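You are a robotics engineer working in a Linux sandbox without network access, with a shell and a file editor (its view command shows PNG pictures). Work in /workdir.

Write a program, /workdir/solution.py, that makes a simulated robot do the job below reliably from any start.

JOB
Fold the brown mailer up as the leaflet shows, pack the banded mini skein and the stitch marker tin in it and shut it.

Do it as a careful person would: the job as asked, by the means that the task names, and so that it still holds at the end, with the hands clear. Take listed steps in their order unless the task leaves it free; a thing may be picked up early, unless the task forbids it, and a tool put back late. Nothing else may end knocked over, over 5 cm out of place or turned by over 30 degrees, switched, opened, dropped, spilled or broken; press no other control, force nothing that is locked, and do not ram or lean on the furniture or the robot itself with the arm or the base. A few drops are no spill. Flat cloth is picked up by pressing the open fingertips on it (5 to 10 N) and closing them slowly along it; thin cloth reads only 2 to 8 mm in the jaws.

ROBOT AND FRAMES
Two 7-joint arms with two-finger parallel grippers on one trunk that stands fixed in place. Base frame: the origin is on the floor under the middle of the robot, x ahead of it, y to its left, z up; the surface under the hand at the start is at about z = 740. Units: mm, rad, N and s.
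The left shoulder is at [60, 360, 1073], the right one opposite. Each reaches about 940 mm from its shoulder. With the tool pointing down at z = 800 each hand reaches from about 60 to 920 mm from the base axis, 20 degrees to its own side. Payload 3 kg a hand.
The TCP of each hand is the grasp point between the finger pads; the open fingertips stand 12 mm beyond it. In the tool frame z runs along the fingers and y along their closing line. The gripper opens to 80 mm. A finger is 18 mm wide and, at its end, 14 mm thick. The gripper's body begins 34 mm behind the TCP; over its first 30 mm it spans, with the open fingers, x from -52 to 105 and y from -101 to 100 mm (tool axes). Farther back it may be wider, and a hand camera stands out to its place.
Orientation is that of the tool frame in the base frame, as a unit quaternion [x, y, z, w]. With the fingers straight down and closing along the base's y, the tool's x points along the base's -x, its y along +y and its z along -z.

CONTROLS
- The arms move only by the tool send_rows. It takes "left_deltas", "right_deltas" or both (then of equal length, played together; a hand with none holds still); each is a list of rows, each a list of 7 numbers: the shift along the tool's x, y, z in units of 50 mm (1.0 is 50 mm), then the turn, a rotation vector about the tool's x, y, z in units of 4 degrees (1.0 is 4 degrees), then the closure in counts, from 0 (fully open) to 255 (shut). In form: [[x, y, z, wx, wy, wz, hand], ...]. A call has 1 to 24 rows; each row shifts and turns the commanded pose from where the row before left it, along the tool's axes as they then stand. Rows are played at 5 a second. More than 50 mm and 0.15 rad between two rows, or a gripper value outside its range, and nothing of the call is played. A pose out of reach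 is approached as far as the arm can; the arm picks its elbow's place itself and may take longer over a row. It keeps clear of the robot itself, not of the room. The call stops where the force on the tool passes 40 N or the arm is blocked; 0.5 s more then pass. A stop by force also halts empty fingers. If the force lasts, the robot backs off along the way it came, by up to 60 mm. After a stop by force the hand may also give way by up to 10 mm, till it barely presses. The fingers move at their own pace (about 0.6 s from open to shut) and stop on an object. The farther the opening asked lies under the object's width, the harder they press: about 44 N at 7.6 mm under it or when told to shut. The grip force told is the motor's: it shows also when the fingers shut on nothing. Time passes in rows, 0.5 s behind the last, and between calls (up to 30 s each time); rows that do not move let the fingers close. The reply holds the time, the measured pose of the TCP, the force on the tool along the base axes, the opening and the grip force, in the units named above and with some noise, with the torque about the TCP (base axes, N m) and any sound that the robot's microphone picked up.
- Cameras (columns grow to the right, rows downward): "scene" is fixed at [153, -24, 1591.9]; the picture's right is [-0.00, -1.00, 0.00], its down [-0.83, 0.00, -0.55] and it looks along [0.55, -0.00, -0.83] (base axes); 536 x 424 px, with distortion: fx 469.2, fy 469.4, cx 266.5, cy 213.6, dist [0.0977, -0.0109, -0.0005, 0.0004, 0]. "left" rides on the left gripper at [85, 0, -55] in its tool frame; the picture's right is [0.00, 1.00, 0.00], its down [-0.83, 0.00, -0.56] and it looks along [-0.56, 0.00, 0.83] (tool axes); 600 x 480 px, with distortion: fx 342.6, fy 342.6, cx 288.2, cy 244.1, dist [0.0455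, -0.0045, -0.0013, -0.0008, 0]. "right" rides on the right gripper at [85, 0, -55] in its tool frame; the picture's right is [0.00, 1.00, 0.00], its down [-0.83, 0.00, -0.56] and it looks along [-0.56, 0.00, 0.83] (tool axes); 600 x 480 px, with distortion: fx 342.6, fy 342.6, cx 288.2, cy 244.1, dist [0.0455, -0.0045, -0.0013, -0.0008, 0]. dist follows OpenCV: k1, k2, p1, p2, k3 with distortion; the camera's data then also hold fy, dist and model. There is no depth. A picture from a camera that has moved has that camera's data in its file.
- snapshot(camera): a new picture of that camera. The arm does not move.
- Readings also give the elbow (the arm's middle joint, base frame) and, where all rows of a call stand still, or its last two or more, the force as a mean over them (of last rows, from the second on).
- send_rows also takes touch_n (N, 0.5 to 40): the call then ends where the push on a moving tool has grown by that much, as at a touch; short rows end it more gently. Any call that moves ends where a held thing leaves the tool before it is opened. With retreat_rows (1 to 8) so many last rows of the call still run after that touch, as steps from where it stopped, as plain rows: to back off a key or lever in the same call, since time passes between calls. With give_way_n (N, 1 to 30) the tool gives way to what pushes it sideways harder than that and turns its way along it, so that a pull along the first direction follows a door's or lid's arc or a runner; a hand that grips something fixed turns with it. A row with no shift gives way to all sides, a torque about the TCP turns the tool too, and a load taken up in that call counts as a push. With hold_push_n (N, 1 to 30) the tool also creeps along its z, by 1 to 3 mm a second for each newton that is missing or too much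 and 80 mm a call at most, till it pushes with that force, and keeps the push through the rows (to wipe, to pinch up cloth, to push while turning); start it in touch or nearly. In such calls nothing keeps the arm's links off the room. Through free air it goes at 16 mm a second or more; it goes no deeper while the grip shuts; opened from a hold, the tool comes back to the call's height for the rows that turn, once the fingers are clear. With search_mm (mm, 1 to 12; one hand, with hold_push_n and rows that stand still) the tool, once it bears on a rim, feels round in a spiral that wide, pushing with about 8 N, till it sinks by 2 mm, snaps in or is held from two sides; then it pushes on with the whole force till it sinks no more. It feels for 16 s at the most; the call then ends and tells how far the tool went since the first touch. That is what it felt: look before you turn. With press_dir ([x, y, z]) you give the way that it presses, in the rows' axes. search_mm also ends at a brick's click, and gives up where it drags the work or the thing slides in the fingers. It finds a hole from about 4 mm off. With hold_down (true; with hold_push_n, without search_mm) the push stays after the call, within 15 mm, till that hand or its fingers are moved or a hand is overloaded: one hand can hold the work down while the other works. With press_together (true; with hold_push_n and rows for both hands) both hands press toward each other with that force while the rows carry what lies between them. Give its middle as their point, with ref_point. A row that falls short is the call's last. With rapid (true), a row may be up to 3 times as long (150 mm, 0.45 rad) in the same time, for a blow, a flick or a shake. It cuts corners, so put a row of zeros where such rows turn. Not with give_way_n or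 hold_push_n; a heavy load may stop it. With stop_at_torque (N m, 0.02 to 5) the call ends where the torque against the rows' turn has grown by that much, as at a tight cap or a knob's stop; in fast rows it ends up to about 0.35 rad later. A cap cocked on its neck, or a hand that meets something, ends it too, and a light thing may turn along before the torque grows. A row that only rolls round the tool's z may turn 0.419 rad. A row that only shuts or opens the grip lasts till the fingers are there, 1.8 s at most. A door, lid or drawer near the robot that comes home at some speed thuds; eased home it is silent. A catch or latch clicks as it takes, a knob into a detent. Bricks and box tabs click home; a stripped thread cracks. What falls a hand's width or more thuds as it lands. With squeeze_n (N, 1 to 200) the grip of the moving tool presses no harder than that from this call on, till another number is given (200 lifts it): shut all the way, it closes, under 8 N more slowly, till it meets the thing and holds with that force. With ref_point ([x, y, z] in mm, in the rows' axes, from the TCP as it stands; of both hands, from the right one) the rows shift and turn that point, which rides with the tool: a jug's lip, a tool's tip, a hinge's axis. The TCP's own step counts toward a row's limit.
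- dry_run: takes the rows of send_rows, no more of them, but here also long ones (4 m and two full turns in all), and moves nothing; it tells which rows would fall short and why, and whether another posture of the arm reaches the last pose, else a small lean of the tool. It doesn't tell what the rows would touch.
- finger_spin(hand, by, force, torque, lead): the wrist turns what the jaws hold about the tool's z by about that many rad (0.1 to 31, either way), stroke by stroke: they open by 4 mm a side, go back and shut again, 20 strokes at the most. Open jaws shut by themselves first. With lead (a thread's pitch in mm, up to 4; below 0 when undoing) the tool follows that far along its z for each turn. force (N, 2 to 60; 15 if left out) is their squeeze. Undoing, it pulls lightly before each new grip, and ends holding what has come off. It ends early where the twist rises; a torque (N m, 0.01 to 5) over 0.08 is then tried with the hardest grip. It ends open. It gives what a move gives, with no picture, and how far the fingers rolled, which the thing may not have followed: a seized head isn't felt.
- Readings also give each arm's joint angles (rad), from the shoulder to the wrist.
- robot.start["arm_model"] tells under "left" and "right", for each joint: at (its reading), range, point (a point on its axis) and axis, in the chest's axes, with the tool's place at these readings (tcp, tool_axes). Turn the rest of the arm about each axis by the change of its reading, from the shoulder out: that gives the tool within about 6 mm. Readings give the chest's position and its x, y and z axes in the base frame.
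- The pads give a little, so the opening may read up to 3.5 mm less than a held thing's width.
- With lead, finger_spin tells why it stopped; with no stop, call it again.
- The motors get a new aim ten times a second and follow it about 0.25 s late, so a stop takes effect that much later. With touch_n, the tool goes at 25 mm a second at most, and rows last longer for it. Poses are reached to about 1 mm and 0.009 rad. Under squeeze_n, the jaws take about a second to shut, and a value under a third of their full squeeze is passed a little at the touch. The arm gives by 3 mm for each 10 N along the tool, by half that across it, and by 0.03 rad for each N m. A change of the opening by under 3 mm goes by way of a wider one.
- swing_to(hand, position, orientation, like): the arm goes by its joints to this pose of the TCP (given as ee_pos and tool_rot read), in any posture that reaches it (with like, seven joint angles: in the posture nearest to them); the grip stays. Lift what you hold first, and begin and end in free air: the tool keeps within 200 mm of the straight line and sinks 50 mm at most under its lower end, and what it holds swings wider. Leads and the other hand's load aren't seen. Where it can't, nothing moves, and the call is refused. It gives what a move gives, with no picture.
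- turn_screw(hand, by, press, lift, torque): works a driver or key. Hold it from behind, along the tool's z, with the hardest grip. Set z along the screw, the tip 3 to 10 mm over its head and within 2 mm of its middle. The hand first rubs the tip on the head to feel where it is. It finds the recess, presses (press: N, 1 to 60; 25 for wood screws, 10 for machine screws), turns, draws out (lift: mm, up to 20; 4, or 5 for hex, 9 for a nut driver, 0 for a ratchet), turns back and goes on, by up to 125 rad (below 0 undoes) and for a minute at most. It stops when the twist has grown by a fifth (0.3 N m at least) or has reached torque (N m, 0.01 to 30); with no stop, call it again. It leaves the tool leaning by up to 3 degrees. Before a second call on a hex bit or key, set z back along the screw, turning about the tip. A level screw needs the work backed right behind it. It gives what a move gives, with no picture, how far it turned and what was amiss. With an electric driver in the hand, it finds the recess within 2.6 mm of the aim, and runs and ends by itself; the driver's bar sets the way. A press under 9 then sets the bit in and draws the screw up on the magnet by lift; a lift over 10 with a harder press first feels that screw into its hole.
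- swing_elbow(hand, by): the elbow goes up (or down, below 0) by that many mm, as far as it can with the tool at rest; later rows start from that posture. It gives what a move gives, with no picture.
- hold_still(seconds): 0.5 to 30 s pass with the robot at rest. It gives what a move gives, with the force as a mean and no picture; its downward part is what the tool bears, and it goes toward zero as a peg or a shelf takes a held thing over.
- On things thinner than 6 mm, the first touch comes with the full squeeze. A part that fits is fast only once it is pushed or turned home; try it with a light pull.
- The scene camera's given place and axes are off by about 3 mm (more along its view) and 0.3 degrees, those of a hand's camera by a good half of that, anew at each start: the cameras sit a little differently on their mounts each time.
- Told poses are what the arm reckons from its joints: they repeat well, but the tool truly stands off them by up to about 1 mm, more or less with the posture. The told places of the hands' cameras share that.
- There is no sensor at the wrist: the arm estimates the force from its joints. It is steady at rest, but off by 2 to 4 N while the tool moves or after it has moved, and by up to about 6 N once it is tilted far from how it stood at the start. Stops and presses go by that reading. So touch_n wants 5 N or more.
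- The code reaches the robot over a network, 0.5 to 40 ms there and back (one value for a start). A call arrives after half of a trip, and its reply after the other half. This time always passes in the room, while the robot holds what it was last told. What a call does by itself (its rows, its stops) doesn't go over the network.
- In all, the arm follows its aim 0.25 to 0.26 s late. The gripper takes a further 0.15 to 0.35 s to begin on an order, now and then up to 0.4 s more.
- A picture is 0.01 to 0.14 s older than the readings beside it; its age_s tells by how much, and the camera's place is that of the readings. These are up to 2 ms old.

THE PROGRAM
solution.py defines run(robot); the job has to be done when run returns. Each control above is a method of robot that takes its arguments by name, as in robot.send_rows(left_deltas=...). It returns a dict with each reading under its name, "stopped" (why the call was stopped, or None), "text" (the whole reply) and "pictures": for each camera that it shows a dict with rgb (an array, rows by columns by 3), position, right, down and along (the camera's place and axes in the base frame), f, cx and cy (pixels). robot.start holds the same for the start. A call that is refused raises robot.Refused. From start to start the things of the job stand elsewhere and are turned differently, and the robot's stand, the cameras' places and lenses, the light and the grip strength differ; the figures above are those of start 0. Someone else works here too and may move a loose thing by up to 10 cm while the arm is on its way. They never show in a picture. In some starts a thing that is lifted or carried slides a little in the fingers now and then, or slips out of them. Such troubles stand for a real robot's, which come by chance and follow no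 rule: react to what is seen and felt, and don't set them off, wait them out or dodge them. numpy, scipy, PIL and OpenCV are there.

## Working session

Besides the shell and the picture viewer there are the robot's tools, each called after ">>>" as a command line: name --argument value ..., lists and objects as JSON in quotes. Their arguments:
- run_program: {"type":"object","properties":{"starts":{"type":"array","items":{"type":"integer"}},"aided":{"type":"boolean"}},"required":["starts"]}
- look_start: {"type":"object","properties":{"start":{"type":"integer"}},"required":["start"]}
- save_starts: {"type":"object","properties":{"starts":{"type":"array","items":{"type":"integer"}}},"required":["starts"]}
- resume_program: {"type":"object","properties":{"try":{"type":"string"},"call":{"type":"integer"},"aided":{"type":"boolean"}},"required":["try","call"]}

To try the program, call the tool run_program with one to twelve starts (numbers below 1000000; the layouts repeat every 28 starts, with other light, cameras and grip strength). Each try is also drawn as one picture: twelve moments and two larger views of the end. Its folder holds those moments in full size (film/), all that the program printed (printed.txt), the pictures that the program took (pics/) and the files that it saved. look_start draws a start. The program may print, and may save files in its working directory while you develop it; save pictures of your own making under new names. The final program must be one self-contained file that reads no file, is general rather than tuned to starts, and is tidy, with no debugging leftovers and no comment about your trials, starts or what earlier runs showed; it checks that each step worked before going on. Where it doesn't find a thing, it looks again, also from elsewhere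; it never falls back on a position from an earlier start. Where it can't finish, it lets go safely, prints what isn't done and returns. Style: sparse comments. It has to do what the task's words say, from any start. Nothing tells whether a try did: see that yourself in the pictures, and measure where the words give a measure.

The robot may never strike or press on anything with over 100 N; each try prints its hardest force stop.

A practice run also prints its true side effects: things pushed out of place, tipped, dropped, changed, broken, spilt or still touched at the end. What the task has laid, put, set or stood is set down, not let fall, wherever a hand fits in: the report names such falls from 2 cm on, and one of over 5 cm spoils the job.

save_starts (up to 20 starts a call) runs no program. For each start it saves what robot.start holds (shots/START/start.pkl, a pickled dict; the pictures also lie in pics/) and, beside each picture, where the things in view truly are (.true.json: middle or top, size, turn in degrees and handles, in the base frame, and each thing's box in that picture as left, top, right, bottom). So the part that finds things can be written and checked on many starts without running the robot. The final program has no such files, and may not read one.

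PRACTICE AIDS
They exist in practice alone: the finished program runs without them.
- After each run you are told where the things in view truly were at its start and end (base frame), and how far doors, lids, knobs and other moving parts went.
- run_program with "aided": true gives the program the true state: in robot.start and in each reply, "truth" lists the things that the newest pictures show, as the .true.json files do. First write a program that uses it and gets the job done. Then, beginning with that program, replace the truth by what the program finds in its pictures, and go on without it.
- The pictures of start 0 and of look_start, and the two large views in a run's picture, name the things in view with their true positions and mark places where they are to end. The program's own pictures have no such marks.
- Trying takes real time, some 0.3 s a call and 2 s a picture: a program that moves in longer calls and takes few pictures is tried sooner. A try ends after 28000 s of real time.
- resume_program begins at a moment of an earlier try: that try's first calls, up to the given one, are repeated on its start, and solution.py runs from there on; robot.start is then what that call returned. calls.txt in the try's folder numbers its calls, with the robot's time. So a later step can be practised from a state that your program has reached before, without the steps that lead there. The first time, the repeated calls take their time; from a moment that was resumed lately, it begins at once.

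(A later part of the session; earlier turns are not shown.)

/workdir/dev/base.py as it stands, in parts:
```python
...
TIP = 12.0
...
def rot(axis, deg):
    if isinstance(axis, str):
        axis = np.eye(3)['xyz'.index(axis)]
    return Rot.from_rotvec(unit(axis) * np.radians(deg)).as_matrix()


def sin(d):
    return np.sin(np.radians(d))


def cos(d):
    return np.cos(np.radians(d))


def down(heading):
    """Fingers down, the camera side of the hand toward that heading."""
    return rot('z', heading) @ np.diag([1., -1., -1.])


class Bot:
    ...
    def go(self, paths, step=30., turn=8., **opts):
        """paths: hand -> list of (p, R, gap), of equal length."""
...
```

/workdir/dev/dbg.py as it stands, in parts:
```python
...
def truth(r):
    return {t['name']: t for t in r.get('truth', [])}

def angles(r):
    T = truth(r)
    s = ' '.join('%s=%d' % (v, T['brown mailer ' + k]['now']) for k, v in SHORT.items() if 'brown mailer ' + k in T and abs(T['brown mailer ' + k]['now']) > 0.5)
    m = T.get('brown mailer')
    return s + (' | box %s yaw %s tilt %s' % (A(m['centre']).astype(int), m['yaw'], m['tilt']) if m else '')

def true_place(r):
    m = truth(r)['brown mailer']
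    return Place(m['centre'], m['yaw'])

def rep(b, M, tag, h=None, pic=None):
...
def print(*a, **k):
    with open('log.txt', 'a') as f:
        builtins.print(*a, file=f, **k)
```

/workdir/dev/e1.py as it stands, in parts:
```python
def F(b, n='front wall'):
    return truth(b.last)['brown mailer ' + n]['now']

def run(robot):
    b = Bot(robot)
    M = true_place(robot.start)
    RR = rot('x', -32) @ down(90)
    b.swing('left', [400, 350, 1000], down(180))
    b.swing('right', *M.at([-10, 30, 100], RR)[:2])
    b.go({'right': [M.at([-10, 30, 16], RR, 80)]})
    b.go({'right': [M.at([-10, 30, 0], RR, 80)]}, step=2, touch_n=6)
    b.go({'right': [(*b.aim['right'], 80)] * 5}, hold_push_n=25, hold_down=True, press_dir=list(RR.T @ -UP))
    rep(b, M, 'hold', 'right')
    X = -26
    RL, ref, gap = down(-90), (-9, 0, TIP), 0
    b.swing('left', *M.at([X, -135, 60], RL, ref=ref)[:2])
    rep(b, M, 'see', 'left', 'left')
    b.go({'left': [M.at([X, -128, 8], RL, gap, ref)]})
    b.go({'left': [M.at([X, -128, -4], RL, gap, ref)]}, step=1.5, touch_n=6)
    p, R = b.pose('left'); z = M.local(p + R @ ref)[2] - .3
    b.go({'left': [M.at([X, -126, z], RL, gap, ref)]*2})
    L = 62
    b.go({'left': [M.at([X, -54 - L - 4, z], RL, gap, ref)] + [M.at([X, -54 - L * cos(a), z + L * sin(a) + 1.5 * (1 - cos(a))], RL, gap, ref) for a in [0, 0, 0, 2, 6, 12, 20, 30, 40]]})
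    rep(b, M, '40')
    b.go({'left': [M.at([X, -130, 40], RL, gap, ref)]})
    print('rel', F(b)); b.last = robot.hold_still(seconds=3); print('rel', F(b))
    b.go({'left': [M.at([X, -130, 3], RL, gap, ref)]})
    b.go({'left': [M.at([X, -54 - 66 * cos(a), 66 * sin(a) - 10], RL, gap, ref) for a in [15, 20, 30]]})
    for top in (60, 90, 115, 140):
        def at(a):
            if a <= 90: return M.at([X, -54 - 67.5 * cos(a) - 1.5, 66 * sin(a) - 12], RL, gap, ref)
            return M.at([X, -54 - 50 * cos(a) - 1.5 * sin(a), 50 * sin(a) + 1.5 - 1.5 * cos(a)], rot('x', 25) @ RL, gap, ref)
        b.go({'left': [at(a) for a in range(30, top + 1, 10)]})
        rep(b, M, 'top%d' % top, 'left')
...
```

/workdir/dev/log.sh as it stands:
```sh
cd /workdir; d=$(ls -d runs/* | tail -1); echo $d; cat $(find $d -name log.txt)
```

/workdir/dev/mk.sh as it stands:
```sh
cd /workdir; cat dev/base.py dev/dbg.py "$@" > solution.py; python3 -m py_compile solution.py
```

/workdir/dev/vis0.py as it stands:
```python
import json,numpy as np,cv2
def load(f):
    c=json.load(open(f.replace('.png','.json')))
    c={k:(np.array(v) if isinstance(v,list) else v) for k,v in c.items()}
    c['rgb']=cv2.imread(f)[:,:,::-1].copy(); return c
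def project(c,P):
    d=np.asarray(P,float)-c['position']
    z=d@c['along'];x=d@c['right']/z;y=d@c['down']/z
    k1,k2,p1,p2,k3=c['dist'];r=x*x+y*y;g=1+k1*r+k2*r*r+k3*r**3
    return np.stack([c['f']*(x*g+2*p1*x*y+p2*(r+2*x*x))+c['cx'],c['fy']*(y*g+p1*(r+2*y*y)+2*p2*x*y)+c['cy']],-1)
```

```bash
cd /workdir; python3 - <<'E'
s=open('dev/e1.py').read()
s=s.replace("hold_push_n=25","hold_push_n=18").replace("[2] - .3","[2] + .1")
s=s.replace("[M.at([X, -54 - L - 4, z], RL, gap, ref)] + ","[M.at([X, -54 - L - d, z], RL, gap, ref) for d in (8,7,6,5,4,3,2,1)] + ").replace("[0, 0, 0, 2, 6, 12, 20, 30, 40]","[0, 0, 0, 1, 3, 6, 10, 15, 20, 26, 33, 40]")
s=s.replace("    rep(b, M, '40')\n","    rep(b, M, '40')\n    if F(b) < 5: return\n")
open('dev/e1.py','w').write(s)
E
sh dev/mk.sh dev/e1.py
```

```text
(no output)
```

>>> run_program --starts '[3]' --aided true

```text
start 3: the program ran to its end; ended at 84 s after 28 calls; force stops 0; side effects: yarn box is still touched; picture: runs/010_start3/film.png
truly, at the start (base frame, mm): brown mailer middle [547.0, -39.0, 741.0], turned -96.0 degrees; banded mini skein middle [528.0, 254.0, 752.0], turned 178.0 degrees; brown mailer inside top [551.0, -39.0, 743.0], turned -96.0 degrees; stitch marker tin middle [652.0, -283.0, 749.0], turned 158.0 degrees; brown mailer right wall top middle [530.0, -202.0, 741.0], turned to 0.0 degrees (shut 90.0, open 0.0); brown mailer right outer wall middle [534.0, -165.0, 741.0], turned to -0.0 degrees (shut 90.0, open 0.0); brown mailer right inner wall middle [526.0, -238.0, 741.0], turned to 0.0 degrees (shut 90.0, open 0.0); brown mailer right front ear middle [449.0, -143.0, 741.0], turned to -0.0 degrees (shut 90.0, open 0.0); brown mailer right back ear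 middle [621.0, -161.0, 741.0], turned to 0.0 degrees (shut 90.0, open 0.0); brown mailer front wall middle [460.0, -30.0, 741.0], turned to 0.0 degrees (shut 90.0, open 0.0); brown mailer back wall middle [634.0, -48.0, 741.0], turned to -0.0 degrees (shut 90.0, open 0.0); brown mailer right lid wing middle [708.0, -163.0, 741.0], turned to 0.0 degrees (shut 90.0, open 0.0); brown mailer left wall top middle [564.0, 124.0, 741.0], turned to 0.0 degrees (shut 90.0, open 0.0); brown mailer left inner wall middle [567.0, 160.0, 741.0], turned to 0.0 degrees (shut 90.0, open 0.0); brown mailer left outer wall middle [560.0, 88.0, 741.0], turned to -0.0 degrees (shut 90.0, open 0.0); brown mailer left front ear middle [473.0, 83.0, 741.0], turned to -0.0 degrees (shut 90.0, open 0.0)
truly, at the end (base frame, mm): brown mailer middle [551.0, -38.0, 741.0], turned -96.0 degrees; banded mini skein middle [528.0, 254.0, 752.0], turned 178.0 degrees; brown mailer inside top [555.0, -39.0, 743.0], turned -96.0 degrees; stitch marker tin middle [652.0, -283.0, 749.0], turned 158.0 degrees; brown mailer front wall middle [465.0, -29.0, 748.0], turned to 11.8 degrees (shut 90.0, open 0.0); brown mailer back wall middle [638.0, -48.0, 741.0], turned to 0.0 degrees (shut 90.0, open 0.0); brown mailer left front ear middle [478.0, 84.0, 748.0], turned to 0.0 degrees (shut 90.0, open 0.0); brown mailer left back ear middle [648.0, 66.0, 742.0], turned to 0.0 degrees (shut 90.0, open 0.0); brown mailer left outer wall middle [564.0, 88.0, 742.0], turned to 0.4 degrees (shut 90.0, open 0.0); brown mailer right back ear middle [624.0, -161.0, 742.0], turned to 0.0 degrees (shut 90.0, open 0.0); brown mailer lid middle [723.0, -57.0, 742.0], turned to -0.0 degrees (shut 90.0, open 0.0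); brown mailer right outer wall middle [537.0, -165.0, 742.0], turned to 0.3 degrees (shut 90.0, open 0.0); brown mailer right front ear middle [454.0, -143.0, 748.0], turned to -0.0 degrees (shut 90.0, open 0.0); brown mailer left wall top middle [568.0, 124.0, 742.0], turned to -0.0 degrees (shut 90.0, open 0.0); brown mailer left lid wing middle [734.0, 50.0, 742.0], turned to 0.0 degrees (shut 90.0, open 0.0); brown mailer right wall top middle [534.0, -201.0, 742.0], turned to -0.0 degrees (shut 90.0, open 0.0)
truly, parts that move: brown mailer right wall top turns from 90 (shut) to 0 (open) degrees: 0 at the start, 0 to 0 on the way, -0 at the end; brown mailer right outer wall turns from 90 (shut) to 0 (open) degrees: -0 at the start, -0 to 0.4 on the way, 0.3 at the end; brown mailer right inner wall turns from 90 (shut) to 0 (open) degrees: 0 at the start, 0 to 0 on the way, 0 at the end; brown mailer right front ear turns from 90 (shut) to 0 (open) degrees: -0 at the start, -0 to -0 on the way, -0 at the end; brown mailer right back ear turns from 90 (shut) to 0 (open) degrees: 0 at the start, 0 to 0 on the way, 0 at the end; brown mailer front wall turns from 90 (shut) to 0 (open) degrees: 0 at the start, 0 to 34.3 on the way, 11.8 at the end; brown mailer back wall turns from 90 (shut) to 0 (open) degrees: -0 at the start, -0 to 0.3 on the way, 0 at the end; brown mailer right lid wing turns from 90 (shut) to 0 (open) degrees: 0 at the start, 0 to 0 on the way, 0 at the end
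```

```bash
cd /workdir; sh dev/log.sh
```

```text
runs/010_start3
11 hold  r tip [-10.7  30.4   7.5] err [0. 0. 0.] F [ 6.  -5.5 16.5] w 79.8 |  | box [547 -39 741] yaw -96.0 tilt 0 
13 see  l tip [ -26.1 -144.2   59.7] err [0. 0. 0.] F [-0.1  0.8  1.9] w 80.0 |  | box [547 -38 741] yaw -96.0 tilt 0 
22 40  l tip [ -26.2 -112.7   40.2] err [-0.3 -2.2 -0.4] F [ 0.4 -5.9  0.3] w 0.0 r tip [-11.1  35.1   7.6] err [-0.4  4.6  0.1] F [ 2.   4.7 16.4] w 80.0 | F=34 | box [552 -39 742] yaw -96.0 tilt 0 
rel 10.8
rel 10.8
30 top60  l tip [-26.1 -98.2  45.6] err [-0.2 -0.   0.4] F [ 0.1  1.5 -0.5] w 0.0 | F=11 | box [551 -39 741] yaw -96.0 tilt 0 
rel 11.8
rel 11.8
37 top90  l tip [-27.1 -64.   54.6] err [-1.2  0.5  0.6] F [0.9 0.5 1.7] w 0.0 | F=11 | box [551 -39 741] yaw -96.0 tilt 0 
rel 11.8
rel 11.8
46 top115  l tip [-26.2 -46.6  45.7] err [-0.2 -0.2  0.5] F [ 0.4 -0.1 -1. ] w 0.0 | F=11 | box [551 -39 741] yaw -96.0 tilt 0 
rel 11.8
rel 11.8
56 top140  l tip [-26.1 -24.8  31.6] err [-0.1 -0.   0.6] F [0.4 1.  0.8] w 0.0 | F=11 | box [551 -39 741] yaw -96.0 tilt 0 
rel 11.8
rel 11.8
rel 11.8
```

```bash
cd /workdir; cat > dev/e1.py <<'E'

def F(b, n='front wall'):
    return truth(b.last)['brown mailer ' + n]['now']

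def run(robot):
    b = Bot(robot)
    M = true_place(robot.start)
    X = -26
    RL, ref, gap = down(-90), (-9, 0, TIP), 0
    def at(a):
        if a <= 90: return M.at([X, -54 - 67.5 * cos(a) - 1.5, 66 * sin(a) - 12], RL, gap, ref)
        return M.at([X, -54 - 50 * cos(a) - 1.5 * sin(a), 50 * sin(a) + 1.5 - 1.5 * cos(a)], rot('x', min(25, a - 90)) @ RL, gap, ref)
    b.go({'left': [M.at([X, -54 - 64 * cos(a), 64 * sin(a)], RL, gap, ref) for a in (38, 45, 52, 60)]})
    rep(b, M, '60')
    b.go({'left': [at(a) for a in range(50, 19, -10)]})
    print('rel', F(b))
    for top in (75, 90, 105, 120, 135, 150, 150):
        b.go({'left': [at(a) for a in range(30, top + 1, 15)]}, step=12)
        rep(b, M, 'top%d' % top, 'left')
        print(truth(b.last)['brown mailer front wall'] if top == 90 else '', end='')
        b.go({'left': [at(a) for a in range(top, 19, -15)]})
        print('rel', F(b)); b.last = robot.hold_still(seconds=3); print('rel', F(b))
    b.last = robot.hold_still(seconds=20); print('rel', F(b))
    b.go({'left': [at(a) for a in range(30, top + 1, 15)]}, step=12)
    b.last = robot.hold_still(seconds=15); print('held', F(b))
    b.go({'left': [at(a) for a in range(top, 19, -15)]})
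    print('rel', F(b))
E
sh dev/mk.sh dev/e1.py; sed -n 11p runs/010_start3/calls.txt
```

```text
11 22.2 s send_rows
```

>>> resume_program --try "runs/010_start3" --call 11 --aided true

```text
start 3: the program ran to its end; ended at 129 s after 27 calls; force stops 0; side effects: yarn box is still touched; picture: runs/011_start3/film.png
truly, at the start (base frame, mm): brown mailer middle [547.0, -39.0, 741.0], turned -96.0 degrees; banded mini skein middle [528.0, 254.0, 752.0], turned 178.0 degrees; brown mailer inside top [551.0, -39.0, 743.0], turned -96.0 degrees; stitch marker tin middle [652.0, -283.0, 749.0], turned 158.0 degrees; brown mailer right wall top middle [530.0, -202.0, 741.0], turned to 0.0 degrees (shut 90.0, open 0.0); brown mailer right outer wall middle [534.0, -165.0, 741.0], turned to -0.0 degrees (shut 90.0, open 0.0); brown mailer right inner wall middle [526.0, -238.0, 741.0], turned to 0.0 degrees (shut 90.0, open 0.0); brown mailer right front ear middle [449.0, -143.0, 741.0], turned to -0.0 degrees (shut 90.0, open 0.0); brown mailer right back ear middle [621.0, -161.0, 741.0], turned to 0.0 degrees (shut 90.0, open 0.0); brown mailer front wall middle [460.0, -30.0, 741.0], turned to 0.0 degrees (shut 90.0, open 0.0); brown mailer back wall middle [634.0, -48.0, 741.0], turned to -0.0 degrees (shut 90.0, open 0.0); brown mailer right lid wing middle [708.0, -163.0, 741.0], turned to 0.0 degrees (shut 90.0, open 0.0); brown mailer left wall top middle [564.0, 124.0, 741.0], turned to 0.0 degrees (shut 90.0, open 0.0); brown mailer left inner wall middle [567.0, 160.0, 741.0], turned to 0.0 degrees (shut 90.0, open 0.0); brown mailer left outer wall middle [560.0, 88.0, 741.0], turned to -0.0 degrees (shut 90.0, open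 0.0); brown mailer left front ear middle [473.0, 83.0, 741.0], turned to -0.0 degrees (shut 90.0, open 0.0)
truly, at the end (base frame, mm): brown mailer middle [550.0, -38.0, 741.0], turned -96.0 degrees; banded mini skein middle [528.0, 254.0, 752.0], turned 178.0 degrees; brown mailer inside top [554.0, -39.0, 743.0], turned -96.0 degrees; stitch marker tin middle [652.0, -283.0, 749.0], turned 158.0 degrees; brown mailer front wall middle [464.0, -29.0, 747.0], turned to 8.9 degrees (shut 90.0, open 0.0); brown mailer back wall middle [637.0, -48.0, 742.0], turned to 0.0 degrees (shut 90.0, open 0.0); brown mailer left front ear middle [477.0, 84.0, 746.0], turned to 0.0 degrees (shut 90.0, open 0.0); brown mailer left back ear middle [648.0, 66.0, 742.0], turned to 0.0 degrees (shut 90.0, open 0.0); brown mailer left outer wall middle [563.0, 88.0, 742.0], turned to 0.3 degrees (shut 90.0, open 0.0); brown mailer right back ear middle [624.0, -161.0, 742.0], turned to 0.0 degrees (shut 90.0, open 0.0); brown mailer lid middle [723.0, -56.0, 742.0], turned to -0.0 degrees (shut 90.0, open 0.0); brown mailer right outer wall middle [537.0, -165.0, 742.0], turned to 0.3 degrees (shut 90.0, open 0.0); brown mailer right front ear middle [453.0, -143.0, 746.0], turned to -0.0 degrees (shut 90.0, open 0.0); brown mailer left wall top middle [567.0, 125.0, 742.0], turned to -0.0 degrees (shut 90.0, open 0.0); brown mailer left lid wing middle [734.0, 50.0, 742.0], turned to -0.0 degrees (shut 90.0, open 0.0); brown mailer right wall top middle [533.0, -201.0, 742.0], turned to -0.0 degrees (shut 90.0, open 0.0)
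truly, parts that move: brown mailer right wall top turns from 90 (shut) to 0 (open) degrees: 0 at the start, 0 to 0 on the way, -0 at the end; brown mailer right outer wall turns from 90 (shut) to 0 (open) degrees: -0 at the start, -0 to 0.4 on the way, 0.3 at the end; brown mailer right inner wall turns from 90 (shut) to 0 (open) degrees: 0 at the start, 0 to 0 on the way, 0 at the end; brown mailer right front ear turns from 90 (shut) to 0 (open) degrees: -0 at the start, -0 to -0 on the way, -0 at the end; brown mailer right back ear turns from 90 (shut) to 0 (open) degrees: 0 at the start, 0 to 0 on the way, 0 at the end; brown mailer front wall turns from 90 (shut) to 0 (open) degrees: 0 at the start, 0 to 34.3 on the way, 8.9 at the end; brown mailer back wall turns from 90 (shut) to 0 (open) degrees: -0 at the start, -0 to 0.3 on the way, 0 at the end; brown mailer right lid wing turns from 90 (shut) to 0 (open) degrees: 0 at the start, 0 to 0 on the way, 0 at the end
```

```bash
cd /workdir; sh dev/log.sh
```

```text
runs/011_start3
24 60  l tip [-25.9 -92.5  56. ] err [0.  2.5 0.6] F [0.3 0.1 1.7] w 0.0 r tip [-10.4  30.    7.7] err [ 0.  -0.1 -0.1] F [ 0.8  4.1 18.5] w 80.0 | F=10 | box [552 -39 741] yaw -96.0 tilt 0 
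rel 6.9
27 top75  l tip [-26.4 -79.1  51.9] err [-0.5  2.8  0.1] F [1.2 0.5 0.2] w 0.0 | F=8 | box [552 -39 741] yaw -96.0 tilt 0 
rel 8.7
rel 8.8
34 top90  l tip [-26.  -61.9  54.2] err [-0.1  2.5  0.2] F [-0.  -0.5  0.4] w 0.0 | F=8 | box [551 -39 741] yaw -96.0 tilt 0 
{'name': 'brown mailer front wall', 'centre': [465.0, -30.0, 747.0], 'moves': 'turns', 'axis': [0.1, 0.99, 0.0], 'pivot': [498.0, -33.0, 741.0], 'now': 8.8, 'shut_open': [90.0, 0.0]}rel 8.8
rel 8.8
42 top105  l tip [-26.2 -48.4  48.4] err [-0.2  2.7  0.6] F [0.3 0.6 0.1] w 0.0 | F=8 | box [551 -39 741] yaw -96.0 tilt 0 
rel 8.8
rel 8.8
51 top120  l tip [-25.7 -36.5  42.4] err [0.3 1.9 0.6] F [-0.2  1.6  1. ] w 0.0 | F=8 | box [551 -39 741] yaw -96.0 tilt 0 
rel 8.8
rel 8.8
60 top135  l tip [-26.3 -25.1  34.1] err [-0.3  2.7  0. ] F [ 1.1 -1.3  0.6] w 0.0 | F=8 | box [551 -39 741] yaw -96.0 tilt 0 
rel 8.8
rel 8.8
70 top150  l tip [-25.6 -17.6  23.9] err [ 0.3  1.9 -0.2] F [-0.7  0.5  0.3] w 0.0 | F=8 | box [551 -39 741] yaw -96.0 tilt 0 
rel 8.8
rel 8.8
80 top150  l tip [-26.2 -17.4  23.9] err [-0.2  2.1 -0.2] F [-0.4  1.8 -0.3] w 0.0 | F=8 | box [551 -38 741] yaw -96.0 tilt 0 
rel 8.8
rel 8.8
rel 8.8
held 8.9
rel 8.9
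```

```bash
cd /workdir; python3 - <<'E'
s=open('dev/e1.py').read()
s=s.replace("    b.go({'left': [M.at([X, -54 - 64 * cos(a), 64 * sin(a)], RL, gap, ref) for a in (38, 45, 52, 60)]})\n    rep(b, M, '60')\n",
"    b.go({'left': [M.at([X, -128, 2], RL, gap, ref)] + [M.at([X, -54 - 62 * cos(a), max(2, 60 * sin(a))], RL, gap, ref) for a in range(4, 61, 4)]})\n    rep(b, M, '60')\n    if F(b) < 30: return\n")
s=s.replace("[at(a) for a in range(50, 19, -10)]","[M.at([X, -128, 30], RL, gap, ref), at(20)]")
open('dev/e1.py','w').write(s)
E
sh dev/mk.sh dev/e1.py
```

```text
(no output)
```

>>> resume_program --try "runs/010_start3" --call 13 --aided true

```text
start 3: the program ran to its end; ended at 136 s after 27 calls; force stops 0; side effects: yarn box is still touched; picture: runs/012_start3/film.png
truly, at the start (base frame, mm): brown mailer middle [547.0, -39.0, 741.0], turned -96.0 degrees; banded mini skein middle [528.0, 254.0, 752.0], turned 178.0 degrees; brown mailer inside top [551.0, -39.0, 743.0], turned -96.0 degrees; stitch marker tin middle [652.0, -283.0, 749.0], turned 158.0 degrees; brown mailer right wall top middle [530.0, -202.0, 741.0], turned to 0.0 degrees (shut 90.0, open 0.0); brown mailer right outer wall middle [534.0, -165.0, 741.0], turned to -0.0 degrees (shut 90.0, open 0.0); brown mailer right inner wall middle [526.0, -238.0, 741.0], turned to 0.0 degrees (shut 90.0, open 0.0); brown mailer right front ear middle [449.0, -143.0, 741.0], turned to -0.0 degrees (shut 90.0, open 0.0); brown mailer right back ear middle [621.0, -161.0, 741.0], turned to 0.0 degrees (shut 90.0, open 0.0); brown mailer front wall middle [460.0, -30.0, 741.0], turned to 0.0 degrees (shut 90.0, open 0.0); brown mailer back wall middle [634.0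, -48.0, 741.0], turned to -0.0 degrees (shut 90.0, open 0.0); brown mailer right lid wing middle [708.0, -163.0, 741.0], turned to 0.0 degrees (shut 90.0, open 0.0); brown mailer left wall top middle [564.0, 124.0, 741.0], turned to 0.0 degrees (shut 90.0, open 0.0); brown mailer left inner wall middle [567.0, 160.0, 741.0], turned to 0.0 degrees (shut 90.0, open 0.0); brown mailer left outer wall middle [560.0, 88.0, 741.0], turned to -0.0 degrees (shut 90.0, open 0.0); brown mailer left front ear middle [473.0, 83.0, 741.0], turned to -0.0 degrees (shut 90.0, open 0.0)
truly, at the end (base frame, mm): brown mailer middle [551.0, -39.0, 741.0], turned -96.0 degrees; banded mini skein middle [528.0, 254.0, 752.0], turned 178.0 degrees; brown mailer inside top [555.0, -39.0, 743.0], turned -96.0 degrees; stitch marker tin middle [652.0, -283.0, 749.0], turned 158.0 degrees; brown mailer back wall middle [639.0, -48.0, 742.0], turned to 0.1 degrees (shut 90.0, open 0.0); brown mailer front wall middle [496.0, -33.0, 775.0], turned to 87.6 degrees (shut 90.0, open 0.0); brown mailer left front ear middle [503.0, 80.0, 773.0], turned to -13.0 degrees (shut 90.0, open 0.0); brown mailer left back ear middle [649.0, 65.0, 742.0], turned to 0.0 degrees (shut 90.0, open 0.0); brown mailer left outer wall middle [565.0, 87.0, 742.0], turned to 0.6 degrees (shut 90.0, open 0.0); brown mailer right back ear middle [625.0, -161.0, 742.0], turned to 0.0 degrees (shut 90.0, open 0.0); brown mailer lid middle [724.0, -57.0, 742.0], turned to -0.1 degrees (shut 90.0, open 0.0); brown mailer right outer wall middle [538.0, -165.0, 742.0], turned to 0.0 degrees (shut 90.0, open 0.0); brown mailer right front ear middle [479.0, -145.0, 773.0], turned to -13.0 degrees (shut 90.0, open 0.0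); brown mailer left wall top middle [569.0, 124.0, 742.0], turned to -0.0 degrees (shut 90.0, open 0.0); brown mailer left lid wing middle [735.0, 49.0, 742.0], turned to -0.0 degrees (shut 90.0, open 0.0); brown mailer right wall top middle [534.0, -202.0, 742.0], turned to -0.1 degrees (shut 90.0, open 0.0)
truly, parts that move: brown mailer right wall top turns from 90 (shut) to 0 (open) degrees: 0 at the start, -0.1 to 0 on the way, -0.1 at the end; brown mailer right outer wall turns from 90 (shut) to 0 (open) degrees: -0 at the start, -0 to 0.4 on the way, 0 at the end; brown mailer right inner wall turns from 90 (shut) to 0 (open) degrees: 0 at the start, 0 to 0 on the way, 0 at the end; brown mailer right front ear turns from 90 (shut) to 0 (open) degrees: -0 at the start, -27.9 to -0 on the way, -13 at the end; brown mailer right back ear turns from 90 (shut) to 0 (open) degrees: 0 at the start, 0 to 0 on the way, 0 at the end; brown mailer front wall turns from 90 (shut) to 0 (open) degrees: 0 at the start, 0 to 146.8 on the way, 87.6 at the end; brown mailer back wall turns from 90 (shut) to 0 (open) degrees: -0 at the start, -0 to 0.4 on the way, 0.1 at the end; brown mailer right lid wing turns from 90 (shut) to 0 (open) degrees: 0 at the start, 0 to 0 on the way, 0 at the end
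```

```bash
cd /workdir; sh dev/log.sh
```

```text
runs/012_start3
30 60  l tip [-26.  -94.5  51. ] err [ 0.  -0.5 -1. ] F [-1.7 -4.   0.3] w 0.0 r tip [-10.7  30.9   7.5] err [0.1 0.1 0.1] F [ 0.9  4.2 18.5] w 80.0 | F=61 | box [552 -39 742] yaw -96.0 tilt 0 
rel 27.7
34 top75  l tip [-24.6 -82.7  52.2] err [ 1.4 -0.8  0.4] F [ 1.2 -1.6  2. ] w 0.0 | F=73 | box [551 -39 741] yaw -96.0 tilt 0 
rel 34.5
rel 34.5
41 top90  l tip [-25.2 -65.   53.7] err [ 0.9 -0.5 -0.3] F [ 1.6 -2.5  1.4] w 0.0 | F=89 | box [551 -39 741] yaw -96.0 tilt 0 
{'name': 'brown mailer front wall', 'centre': [497.0, -33.0, 775.0], 'moves': 'turns', 'axis': [0.1, 0.99, 0.0], 'pivot': [498.0, -33.0, 742.0], 'now': 89.1, 'shut_open': [90.0, 0.0]}rel 42.8
rel 42.8
48 top105  l tip [-25.2 -51.   48. ] err [0.8 0.2 0.2] F [ 0.9 -2.8  0.4] w 0.0 | F=104 | box [551 -39 741] yaw -96.0 tilt 0 
rel 51.3
rel 51.3
57 top120  l tip [-25.1 -39.3  41.4] err [ 0.9 -0.8 -0.3] F [-2.  -1.9  0.7] w 0.0 | F=119 | box [551 -39 741] yaw -96.0 tilt 0 
rel 59.5
rel 59.5
66 top135  l tip [-25.4 -28.9  33.8] err [ 0.6 -1.  -0.3] F [ 0.3 -3.5  1.4] w 0.0 | F=134 | box [551 -39 741] yaw -96.0 tilt 0 
rel 67.7
rel 67.7
77 top150  l tip [-24.5 -23.   27.8] err [ 1.5 -3.4  3.7] F [ -3.8 -12.5  10.8] w 0.0 | F=143 lfe=-16 rfe=-16 lo=0 | box [551 -39 741] yaw -96.0 tilt 0 
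rel 74.4
rel 74.4
87 top150  l tip [-25.2 -22.9  27. ] err [ 0.8 -3.3  3. ] F [-3.7 -7.9 10.4] w 0.0 | F=144 lfe=-19 rfe=-19 lo=0 | box [551 -39 741] yaw -96.0 tilt 0 
rel 78.0
rel 78.0
rel 78.0
held 146.8
rel 87.6
```

```bash
cd /workdir; cat > dev/e1.py <<'E'

def F(b, n='front wall'):
    return truth(b.last)['brown mailer ' + n]['now']

def run(robot):
    b = Bot(robot)
    M = true_place(robot.start)
    X = -26
    RL, ref, gap = down(-90), (-9, 0, TIP), 0
    def at(a):
        if a <= 90: return M.at([X, -54 - 67.5 * cos(a) - 1.5, 66 * sin(a) - 12], RL, gap, ref)
        return M.at([X, -54 - 50 * cos(a) - 1.5 * sin(a), 50 * sin(a) + 1.5 - 1.5 * cos(a)], rot('x', min(25, a - 90)) @ RL, gap, ref)
    b.go({'left': [M.at([X, -128, 2], RL, gap, ref)] + [M.at([X, -54 - 62 * cos(a), max(2, 60 * sin(a))], RL, gap, ref) for a in range(4, 61, 4)]})
    b.go({'left': [M.at([X, -128, 30], RL, gap, ref), at(20), at(40)]})
    for top, t in [(130, 0), (130, 0), (130, 0), (130, 0), (130, 5), (130, 10), (130, 30), (130, 30), (140, 0), (140, 10)]:
        b.go({'left': [at(a) for a in (60, 75, 90, 110, top)]}, step=20)
        if t: b.last = robot.hold_still(seconds=t)
        s = angles(b.last)
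        b.go({'left': [at(a) for a in (110, 90, 70, 50)]})
        print(top, t, s, 'rel', F(b))
E
sh dev/mk.sh dev/e1.py
```

```text
(no output)
```

>>> resume_program --try "runs/010_start3" --call 13 --aided true

```text
start 3: the program ran to its end; ended at 157 s after 27 calls; force stops 0; side effects: yarn box is still touched; picture: runs/013_start3/film.png
truly, at the start (base frame, mm): brown mailer middle [547.0, -39.0, 741.0], turned -96.0 degrees; banded mini skein middle [528.0, 254.0, 752.0], turned 178.0 degrees; brown mailer inside top [551.0, -39.0, 743.0], turned -96.0 degrees; stitch marker tin middle [652.0, -283.0, 749.0], turned 158.0 degrees; brown mailer right wall top middle [530.0, -202.0, 741.0], turned to 0.0 degrees (shut 90.0, open 0.0); brown mailer right outer wall middle [534.0, -165.0, 741.0], turned to -0.0 degrees (shut 90.0, open 0.0); brown mailer right inner wall middle [526.0, -238.0, 741.0], turned to 0.0 degrees (shut 90.0, open 0.0); brown mailer right front ear middle [449.0, -143.0, 741.0], turned to -0.0 degrees (shut 90.0, open 0.0); brown mailer right back ear middle [621.0, -161.0, 741.0], turned to 0.0 degrees (shut 90.0, open 0.0); brown mailer front wall middle [460.0, -30.0, 741.0], turned to 0.0 degrees (shut 90.0, open 0.0); brown mailer back wall middle [634.0, -48.0, 741.0], turned to -0.0 degrees (shut 90.0, open 0.0); brown mailer right lid wing middle [708.0, -163.0, 741.0], turned to 0.0 degrees (shut 90.0, open 0.0); brown mailer left wall top middle [564.0, 124.0, 741.0], turned to 0.0 degrees (shut 90.0, open 0.0); brown mailer left inner wall middle [567.0, 160.0, 741.0], turned to 0.0 degrees (shut 90.0, open 0.0); brown mailer left outer wall middle [560.0, 88.0, 741.0], turned to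 -0.0 degrees (shut 90.0, open 0.0); brown mailer left front ear middle [473.0, 83.0, 741.0], turned to -0.0 degrees (shut 90.0, open 0.0)
truly, at the end (base frame, mm): brown mailer middle [551.0, -38.0, 741.0], turned -96.0 degrees; banded mini skein middle [528.0, 254.0, 752.0], turned 178.0 degrees; brown mailer inside top [555.0, -39.0, 743.0], turned -96.0 degrees; stitch marker tin middle [652.0, -283.0, 749.0], turned 158.0 degrees; brown mailer back wall middle [638.0, -48.0, 742.0], turned to 0.0 degrees (shut 90.0, open 0.0); brown mailer front wall middle [493.0, -32.0, 774.0], turned to 81.6 degrees (shut 90.0, open 0.0); brown mailer left front ear middle [505.0, 81.0, 773.0], turned to -0.9 degrees (shut 90.0, open 0.0); brown mailer left back ear middle [649.0, 66.0, 742.0], turned to 0.0 degrees (shut 90.0, open 0.0); brown mailer left outer wall middle [565.0, 88.0, 742.0], turned to 0.1 degrees (shut 90.0, open 0.0); brown mailer right back ear middle [625.0, -161.0, 742.0], turned to 0.0 degrees (shut 90.0, open 0.0); brown mailer lid middle [724.0, -57.0, 742.0], turned to -0.0 degrees (shut 90.0, open 0.0); brown mailer right outer wall middle [538.0, -165.0, 742.0], turned to 0.0 degrees (shut 90.0, open 0.0); brown mailer right front ear middle [480.0, -145.0, 773.0], turned to -0.9 degrees (shut 90.0, open 0.0); brown mailer left wall top middle [569.0, 124.0, 742.0], turned to -0.0 degrees (shut 90.0, open 0.0); brown mailer left lid wing middle [735.0, 49.0, 742.0], turned to 0.0 degrees (shut 90.0, open 0.0); brown mailer left inner wall middle [572.0, 160.0, 742.0], turned to -0.0 degrees (shut 90.0, open 0.0)
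truly, parts that move: brown mailer right wall top turns from 90 (shut) to 0 (open) degrees: 0 at the start, 0 to 0 on the way, -0 at the end; brown mailer right outer wall turns from 90 (shut) to 0 (open) degrees: -0 at the start, -0 to 0.4 on the way, 0 at the end; brown mailer right inner wall turns from 90 (shut) to 0 (open) degrees: 0 at the start, 0 to 0 on the way, 0 at the end; brown mailer right front ear turns from 90 (shut) to 0 (open) degrees: -0 at the start, -5 to -0 on the way, -0.9 at the end; brown mailer right back ear turns from 90 (shut) to 0 (open) degrees: 0 at the start, 0 to 0 on the way, 0 at the end; brown mailer front wall turns from 90 (shut) to 0 (open) degrees: 0 at the start, 0 to 137.3 on the way, 81.6 at the end; brown mailer back wall turns from 90 (shut) to 0 (open) degrees: -0 at the start, -0 to 0.3 on the way, 0 at the end; brown mailer right lid wing turns from 90 (shut) to 0 (open) degrees: 0 at the start, 0 to 0 on the way, 0 at the end
```

```bash
cd /workdir; sh dev/log.sh
```

```text
runs/013_start3
130 0 F=128 | box [551 -39 741] yaw -96.0 tilt 0 rel 63.2
130 0 F=128 | box [551 -39 741] yaw -96.0 tilt 0 rel 65.6
130 0 F=128 | box [551 -39 741] yaw -96.0 tilt 0 rel 67.8
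130 0 F=128 | box [551 -39 741] yaw -96.0 tilt 0 rel 69.2
130 5 F=128 | box [551 -39 741] yaw -96.0 tilt 0 rel 75.3
130 10 F=128 | box [551 -39 741] yaw -96.0 tilt 0 rel 76.1
130 30 F=128 | box [551 -39 741] yaw -96.0 tilt 0 rel 76.1
130 30 F=128 | box [551 -38 741] yaw -96.0 tilt 0 rel 76.3
140 0 F=136 lfe=-3 rfe=-3 | box [551 -38 741] yaw -96.0 tilt 0 rel 77.6
140 10 F=137 lfe=-5 rfe=-5 | box [551 -38 741] yaw -96.0 tilt 0 rel 81.6
```

```bash
cd /workdir; cat > t1.py <<'E'
import sys;sys.path.insert(0,'dev')
from vis0 import *
S=5
X,Y=np.meshgrid(np.arange(1250,50,-S),np.arange(800,-700,-S),indexing='ij')
P=np.stack([X,Y,X*0+740.],-1)
out=[]
for i in range(28):
    acc=np.zeros(X.shape+(3,),np.uint8)
    for n in ['scene','left','right']:
        c=load(f'shots/{i}/pics/000_{n}.png');uv=project(c,P).astype(np.float32)
        d=P-c['position'];z=d@c['along']
        ok=(z>0.6*np.linalg.norm(d,axis=-1))&(uv[...,0]>0)&(uv[...,1]>0)&(uv[...,0]<c['rgb'].shape[1]-1)&(uv[...,1]<(423 if n=='scene' else 335))
        im=cv2.remap(cv2.blur(c['rgb'],(2,2)),uv[...,0],uv[...,1],cv2.INTER_LINEAR);acc[ok]=im[ok]
    for x in (300,500,700):
        for y in (-200,0,200): cv2.circle(acc,((800-y)//S,(1250-x)//S),2,(255,0,0),-1)
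    cv2.putText(acc,str(i),(3,16),0,.6,(255,255,0),2);acc[:,-1]=255;acc[-1]=255
    out.append(acc)
cv2.imwrite('pics/a.png',np.vstack([np.hstack((out+[out[0]*0]*2)[k*6:k*6+6]) for k in range(5)])[:,:,::-1])
E
python3 t1.py
```

```text
(no output)
```

View /workdir/pics/a.png

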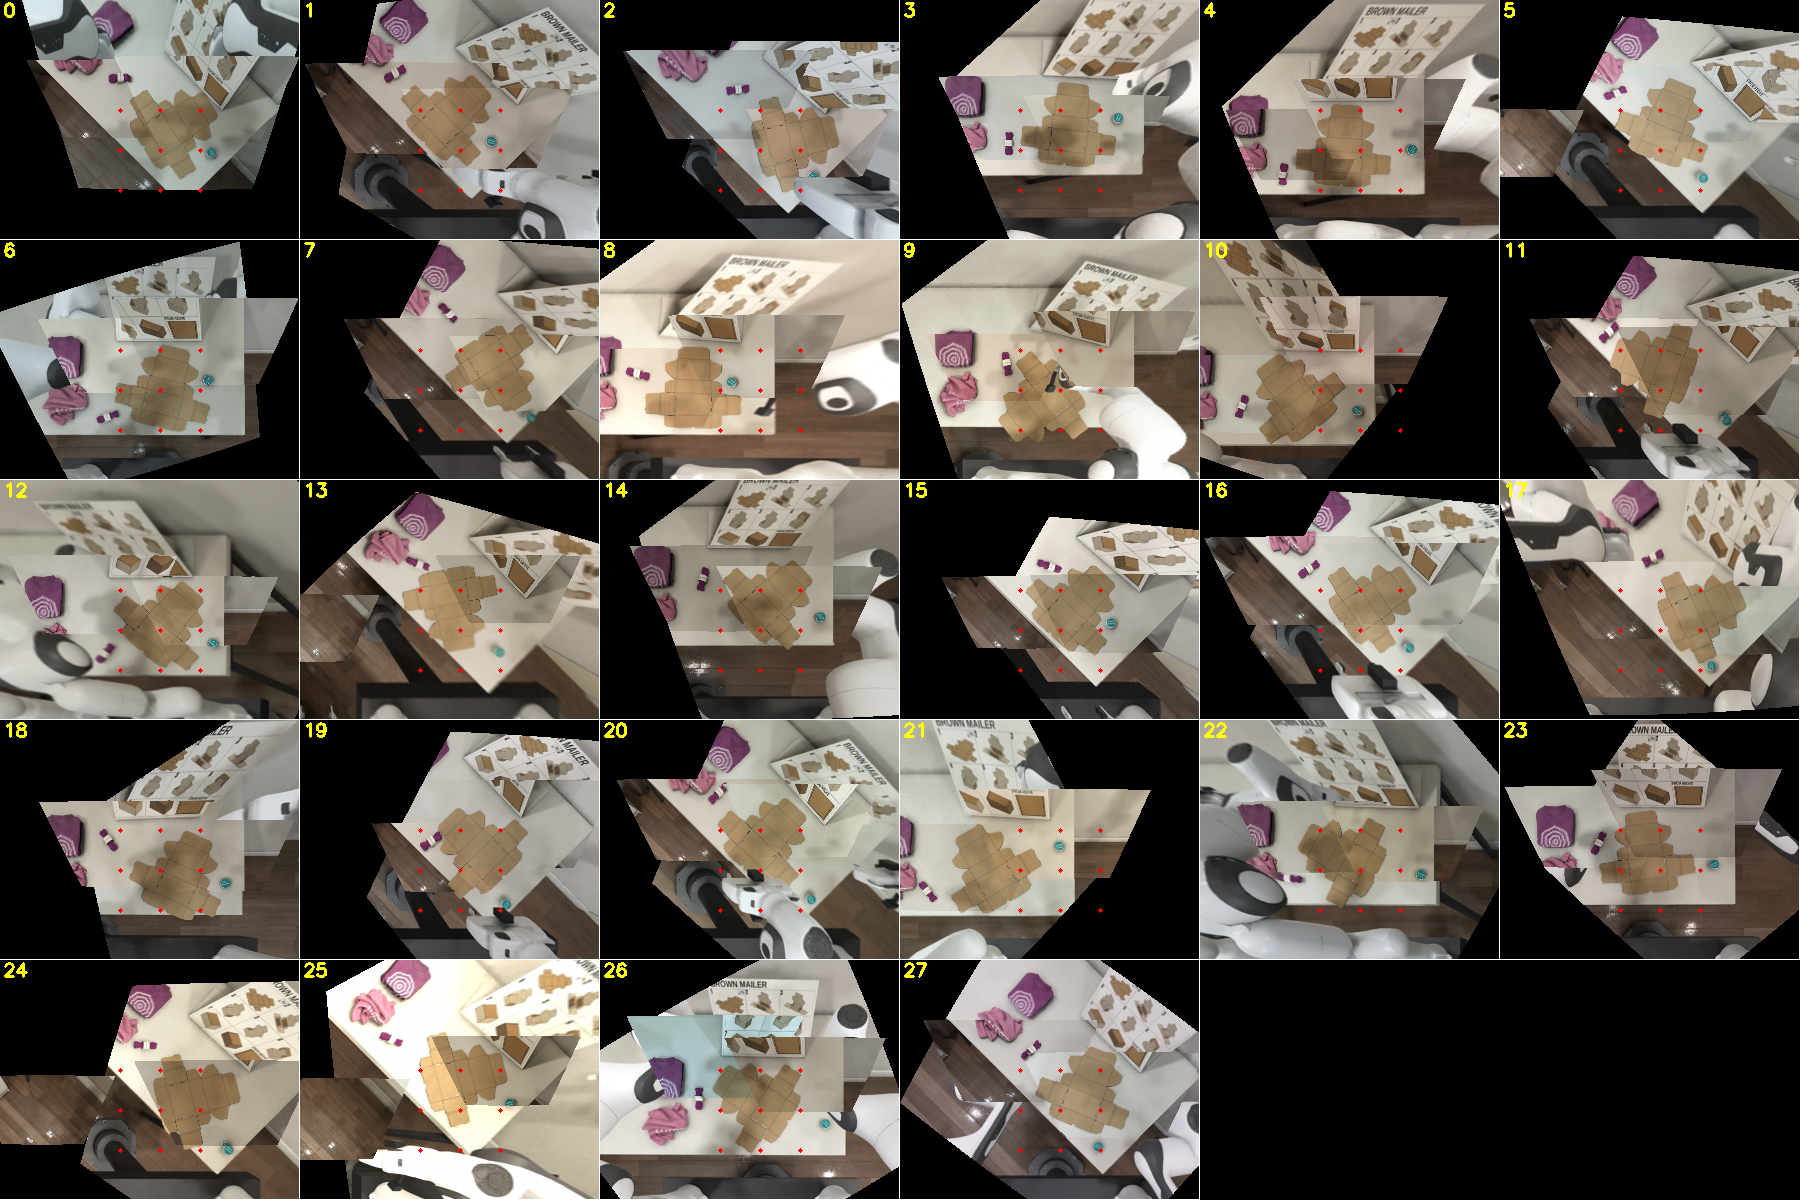

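```bash
cd /workdir; cat > dev/e1.py <<'E'

def F(b, n='front wall'):
    return truth(b.last)['brown mailer ' + n]['now']

def run(robot):
    b = Bot(robot)
    M = true_place(robot.start)
    X = -26
    RL, ref, gap = down(-90), (-9, 0, TIP), 0
    def at(a, r=50):
        if a <= 90: return M.at([X, -54 - 67.5 * cos(a) - 1.5, 66 * sin(a) - 12], RL, gap, ref)
        return M.at([X, -54 - r * cos(a) - 1.5 * sin(a), r * sin(a) + 1.5 - 1.5 * cos(a)], rot('x', min(25, a - 90)) @ RL, gap, ref)
    def inside(a, dz=0):
        return M.at([X, -54 - 55 * cos(a) + 1.5 * sin(a), 55 * sin(a) + 1.5 + 1.5 * cos(a) + dz], RL, gap, (9, 0, TIP))
    b.go({'left': [M.at([X, -128, 2], RL, gap, ref)] + [M.at([X, -54 - 62 * cos(a), max(2, 60 * sin(a))], RL, gap, ref) for a in range(4, 61, 4)]})
    b.go({'left': [M.at([X, -128, 30], RL, gap, ref), at(20), at(40)]})
    for top, t in [(150, 6), (156, 6), (162, 6)]:
        b.go({'left': [at(a, 58) for a in (60, 75, 90, 110, 130, 138, *range(142, top + 1, 2))]}, step=20)
        rep(b, M, 'top%d' % top, 'left')
        b.last = robot.hold_still(seconds=t)
        s = angles(b.last)
        b.go({'left': [at(a, 58) for a in (130, 110, 90, 70)]})
        print(top, t, s, 'rel', F(b), angles(b.last))
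    b.go({'left': [M.at([X, -85, 80], RL, gap, ref), inside(106, 25), inside(106)]})
    for a, t in [(80, 5), (70, 5), (60, 0), (60, 5), (45, 0), (30, 0)]:
        b.go({'left': [inside(k) for k in range(90, a - 1, -5)]})
        if t: b.last = robot.hold_still(seconds=t)
        s = F(b)
        b.go({'left': [inside(k) for k in range(a, 106, 10)]})
        print('back', a, t, s, 'rel', F(b))
E
sh dev/mk.sh dev/e1.py
```

```text
(no output)
```

>>> resume_program --try "runs/010_start3" --call 13 --aided true

```text
start 3: the program ran to its end; ended at 109 s after 27 calls; force stops 0; side effects: yarn box is still touched; picture: runs/014_start3/film.png
truly, at the start (base frame, mm): brown mailer middle [547.0, -39.0, 741.0], turned -96.0 degrees; banded mini skein middle [528.0, 254.0, 752.0], turned 178.0 degrees; brown mailer inside top [551.0, -39.0, 743.0], turned -96.0 degrees; stitch marker tin middle [652.0, -283.0, 749.0], turned 158.0 degrees; brown mailer right wall top middle [530.0, -202.0, 741.0], turned to 0.0 degrees (shut 90.0, open 0.0); brown mailer right outer wall middle [534.0, -165.0, 741.0], turned to -0.0 degrees (shut 90.0, open 0.0); brown mailer right inner wall middle [526.0, -238.0, 741.0], turned to 0.0 degrees (shut 90.0, open 0.0); brown mailer right front ear middle [449.0, -143.0, 741.0], turned to -0.0 degrees (shut 90.0, open 0.0); brown mailer right back ear middle [621.0, -161.0, 741.0], turned to 0.0 degrees (shut 90.0, open 0.0); brown mailer front wall middle [460.0, -30.0, 741.0], turned to 0.0 degrees (shut 90.0, open 0.0); brown mailer back wall middle [634.0, -48.0, 741.0], turned to -0.0 degrees (shut 90.0, open 0.0); brown mailer right lid wing middle [708.0, -163.0, 741.0], turned to 0.0 degrees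 (shut 90.0, open 0.0); brown mailer left wall top middle [564.0, 124.0, 741.0], turned to 0.0 degrees (shut 90.0, open 0.0); brown mailer left inner wall middle [567.0, 160.0, 741.0], turned to 0.0 degrees (shut 90.0, open 0.0); brown mailer left outer wall middle [560.0, 88.0, 741.0], turned to -0.0 degrees (shut 90.0, open 0.0); brown mailer left front ear middle [473.0, 83.0, 741.0], turned to -0.0 degrees (shut 90.0, open 0.0)
truly, at the end (base frame, mm): brown mailer middle [551.0, -39.0, 741.0], turned -96.0 degrees; banded mini skein middle [528.0, 254.0, 752.0], turned 178.0 degrees; brown mailer inside top [555.0, -39.0, 743.0], turned -96.0 degrees; stitch marker tin middle [652.0, -283.0, 749.0], turned 158.0 degrees; brown mailer back wall middle [638.0, -48.0, 741.0], turned to 0.0 degrees (shut 90.0, open 0.0); brown mailer front wall middle [500.0, -33.0, 775.0], turned to 94.8 degrees (shut 90.0, open 0.0); brown mailer left front ear middle [496.0, 76.0, 775.0], turned to -38.9 degrees (shut 90.0, open 0.0); brown mailer left back ear middle [648.0, 65.0, 742.0], turned to 0.0 degrees (shut 90.0, open 0.0); brown mailer left outer wall middle [564.0, 87.0, 742.0], turned to 0.0 degrees (shut 90.0, open 0.0); brown mailer lid middle [723.0, -57.0, 742.0], turned to -0.0 degrees (shut 90.0, open 0.0); brown mailer right outer wall middle [538.0, -165.0, 742.0], turned to 0.0 degrees (shut 90.0, open 0.0); brown mailer right front ear middle [474.0, -140.0, 775.0], turned to -38.9 degrees (shut 90.0, open 0.0); brown mailer left wall top middle [568.0, 124.0, 742.0], turned to -0.0 degrees (shut 90.0, open 0.0); brown mailer left lid wing middle [734.0, 49.0, 742.0], turned to -0.0 degrees (shut 90.0, open 0.0); brown mailer left inner wall middle [572.0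, 160.0, 742.0], turned to -0.0 degrees (shut 90.0, open 0.0); brown mailer tuck flap middle [805.0, -66.0, 741.0], turned to 0.0 degrees (shut 90.0, open 0.0)
truly, parts that move: brown mailer right wall top turns from 90 (shut) to 0 (open) degrees: 0 at the start, 0 to 0 on the way, -0 at the end; brown mailer right outer wall turns from 90 (shut) to 0 (open) degrees: -0 at the start, -0 to 0.4 on the way, 0 at the end; brown mailer right inner wall turns from 90 (shut) to 0 (open) degrees: 0 at the start, 0 to 0 on the way, 0 at the end; brown mailer right front ear turns from 90 (shut) to 0 (open) degrees: -0 at the start, -70.6 to -0 on the way, -38.9 at the end; brown mailer right back ear turns from 90 (shut) to 0 (open) degrees: 0 at the start, 0 to 0 on the way, 0 at the end; brown mailer front wall turns from 90 (shut) to 0 (open) degrees: 0 at the start, 0 to 158.8 on the way, 94.8 at the end; brown mailer back wall turns from 90 (shut) to 0 (open) degrees: -0 at the start, -0 to 0.3 on the way, 0 at the end; brown mailer right lid wing turns from 90 (shut) to 0 (open) degrees: 0 at the start, 0 to 0 on the way, 0 at the end
```

```bash
cd /workdir; sh dev/log.sh
```

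```text
runs/014_start3
35 top150  l tip [-25.2 -14.6  31.6] err [ 0.8 -1.9  3.6] F [-4.  -7.8  7.6] w 0.0 | F=145 lfe=-23 rfe=-23 | box [551 -39 741] yaw -96.0 tilt 0 
150 6 F=147 lfe=-27 rfe=-27 | box [551 -39 741] yaw -96.0 tilt 0 rel 86.3 F=86 lfe=-12 rfe=-12 | box [551 -39 741] yaw -96.0 tilt 0
48 top156  l tip [-25.1 -11.8  26.8] err [ 0.9 -2.1  4.2] F [-1.7 -8.7  9.3] w 0.0 | F=151 lfe=-42 rfe=-42 | box [551 -39 741] yaw -96.0 tilt 0 
156 6 F=153 lfe=-54 rfe=-54 | box [551 -39 741] yaw -96.0 tilt 0 rel 91.4 F=91 lfe=-28 rfe=-28 | box [551 -39 741] yaw -96.0 tilt 0
61 top162  l tip [-25.   -8.7  21.2] err [ 1.  -1.3  4.2] F [-2.6 -5.9 11. ] w 0.0 | F=158 lfe=-68 rfe=-68 | box [551 -39 741] yaw -96.0 tilt 0 
162 6 F=158 lfe=-70 rfe=-70 | box [551 -39 741] yaw -96.0 tilt 0 rel 94.8 F=94 lfe=-39 rfe=-39 | box [551 -39 741] yaw -96.0 tilt 0
back 80 5 94.8 rel 94.8
back 70 5 94.8 rel 94.8
back 60 0 94.8 rel 94.8
back 60 5 94.8 rel 94.8
back 45 0 94.8 rel 94.8
back 30 0 94.8 rel 94.8
```

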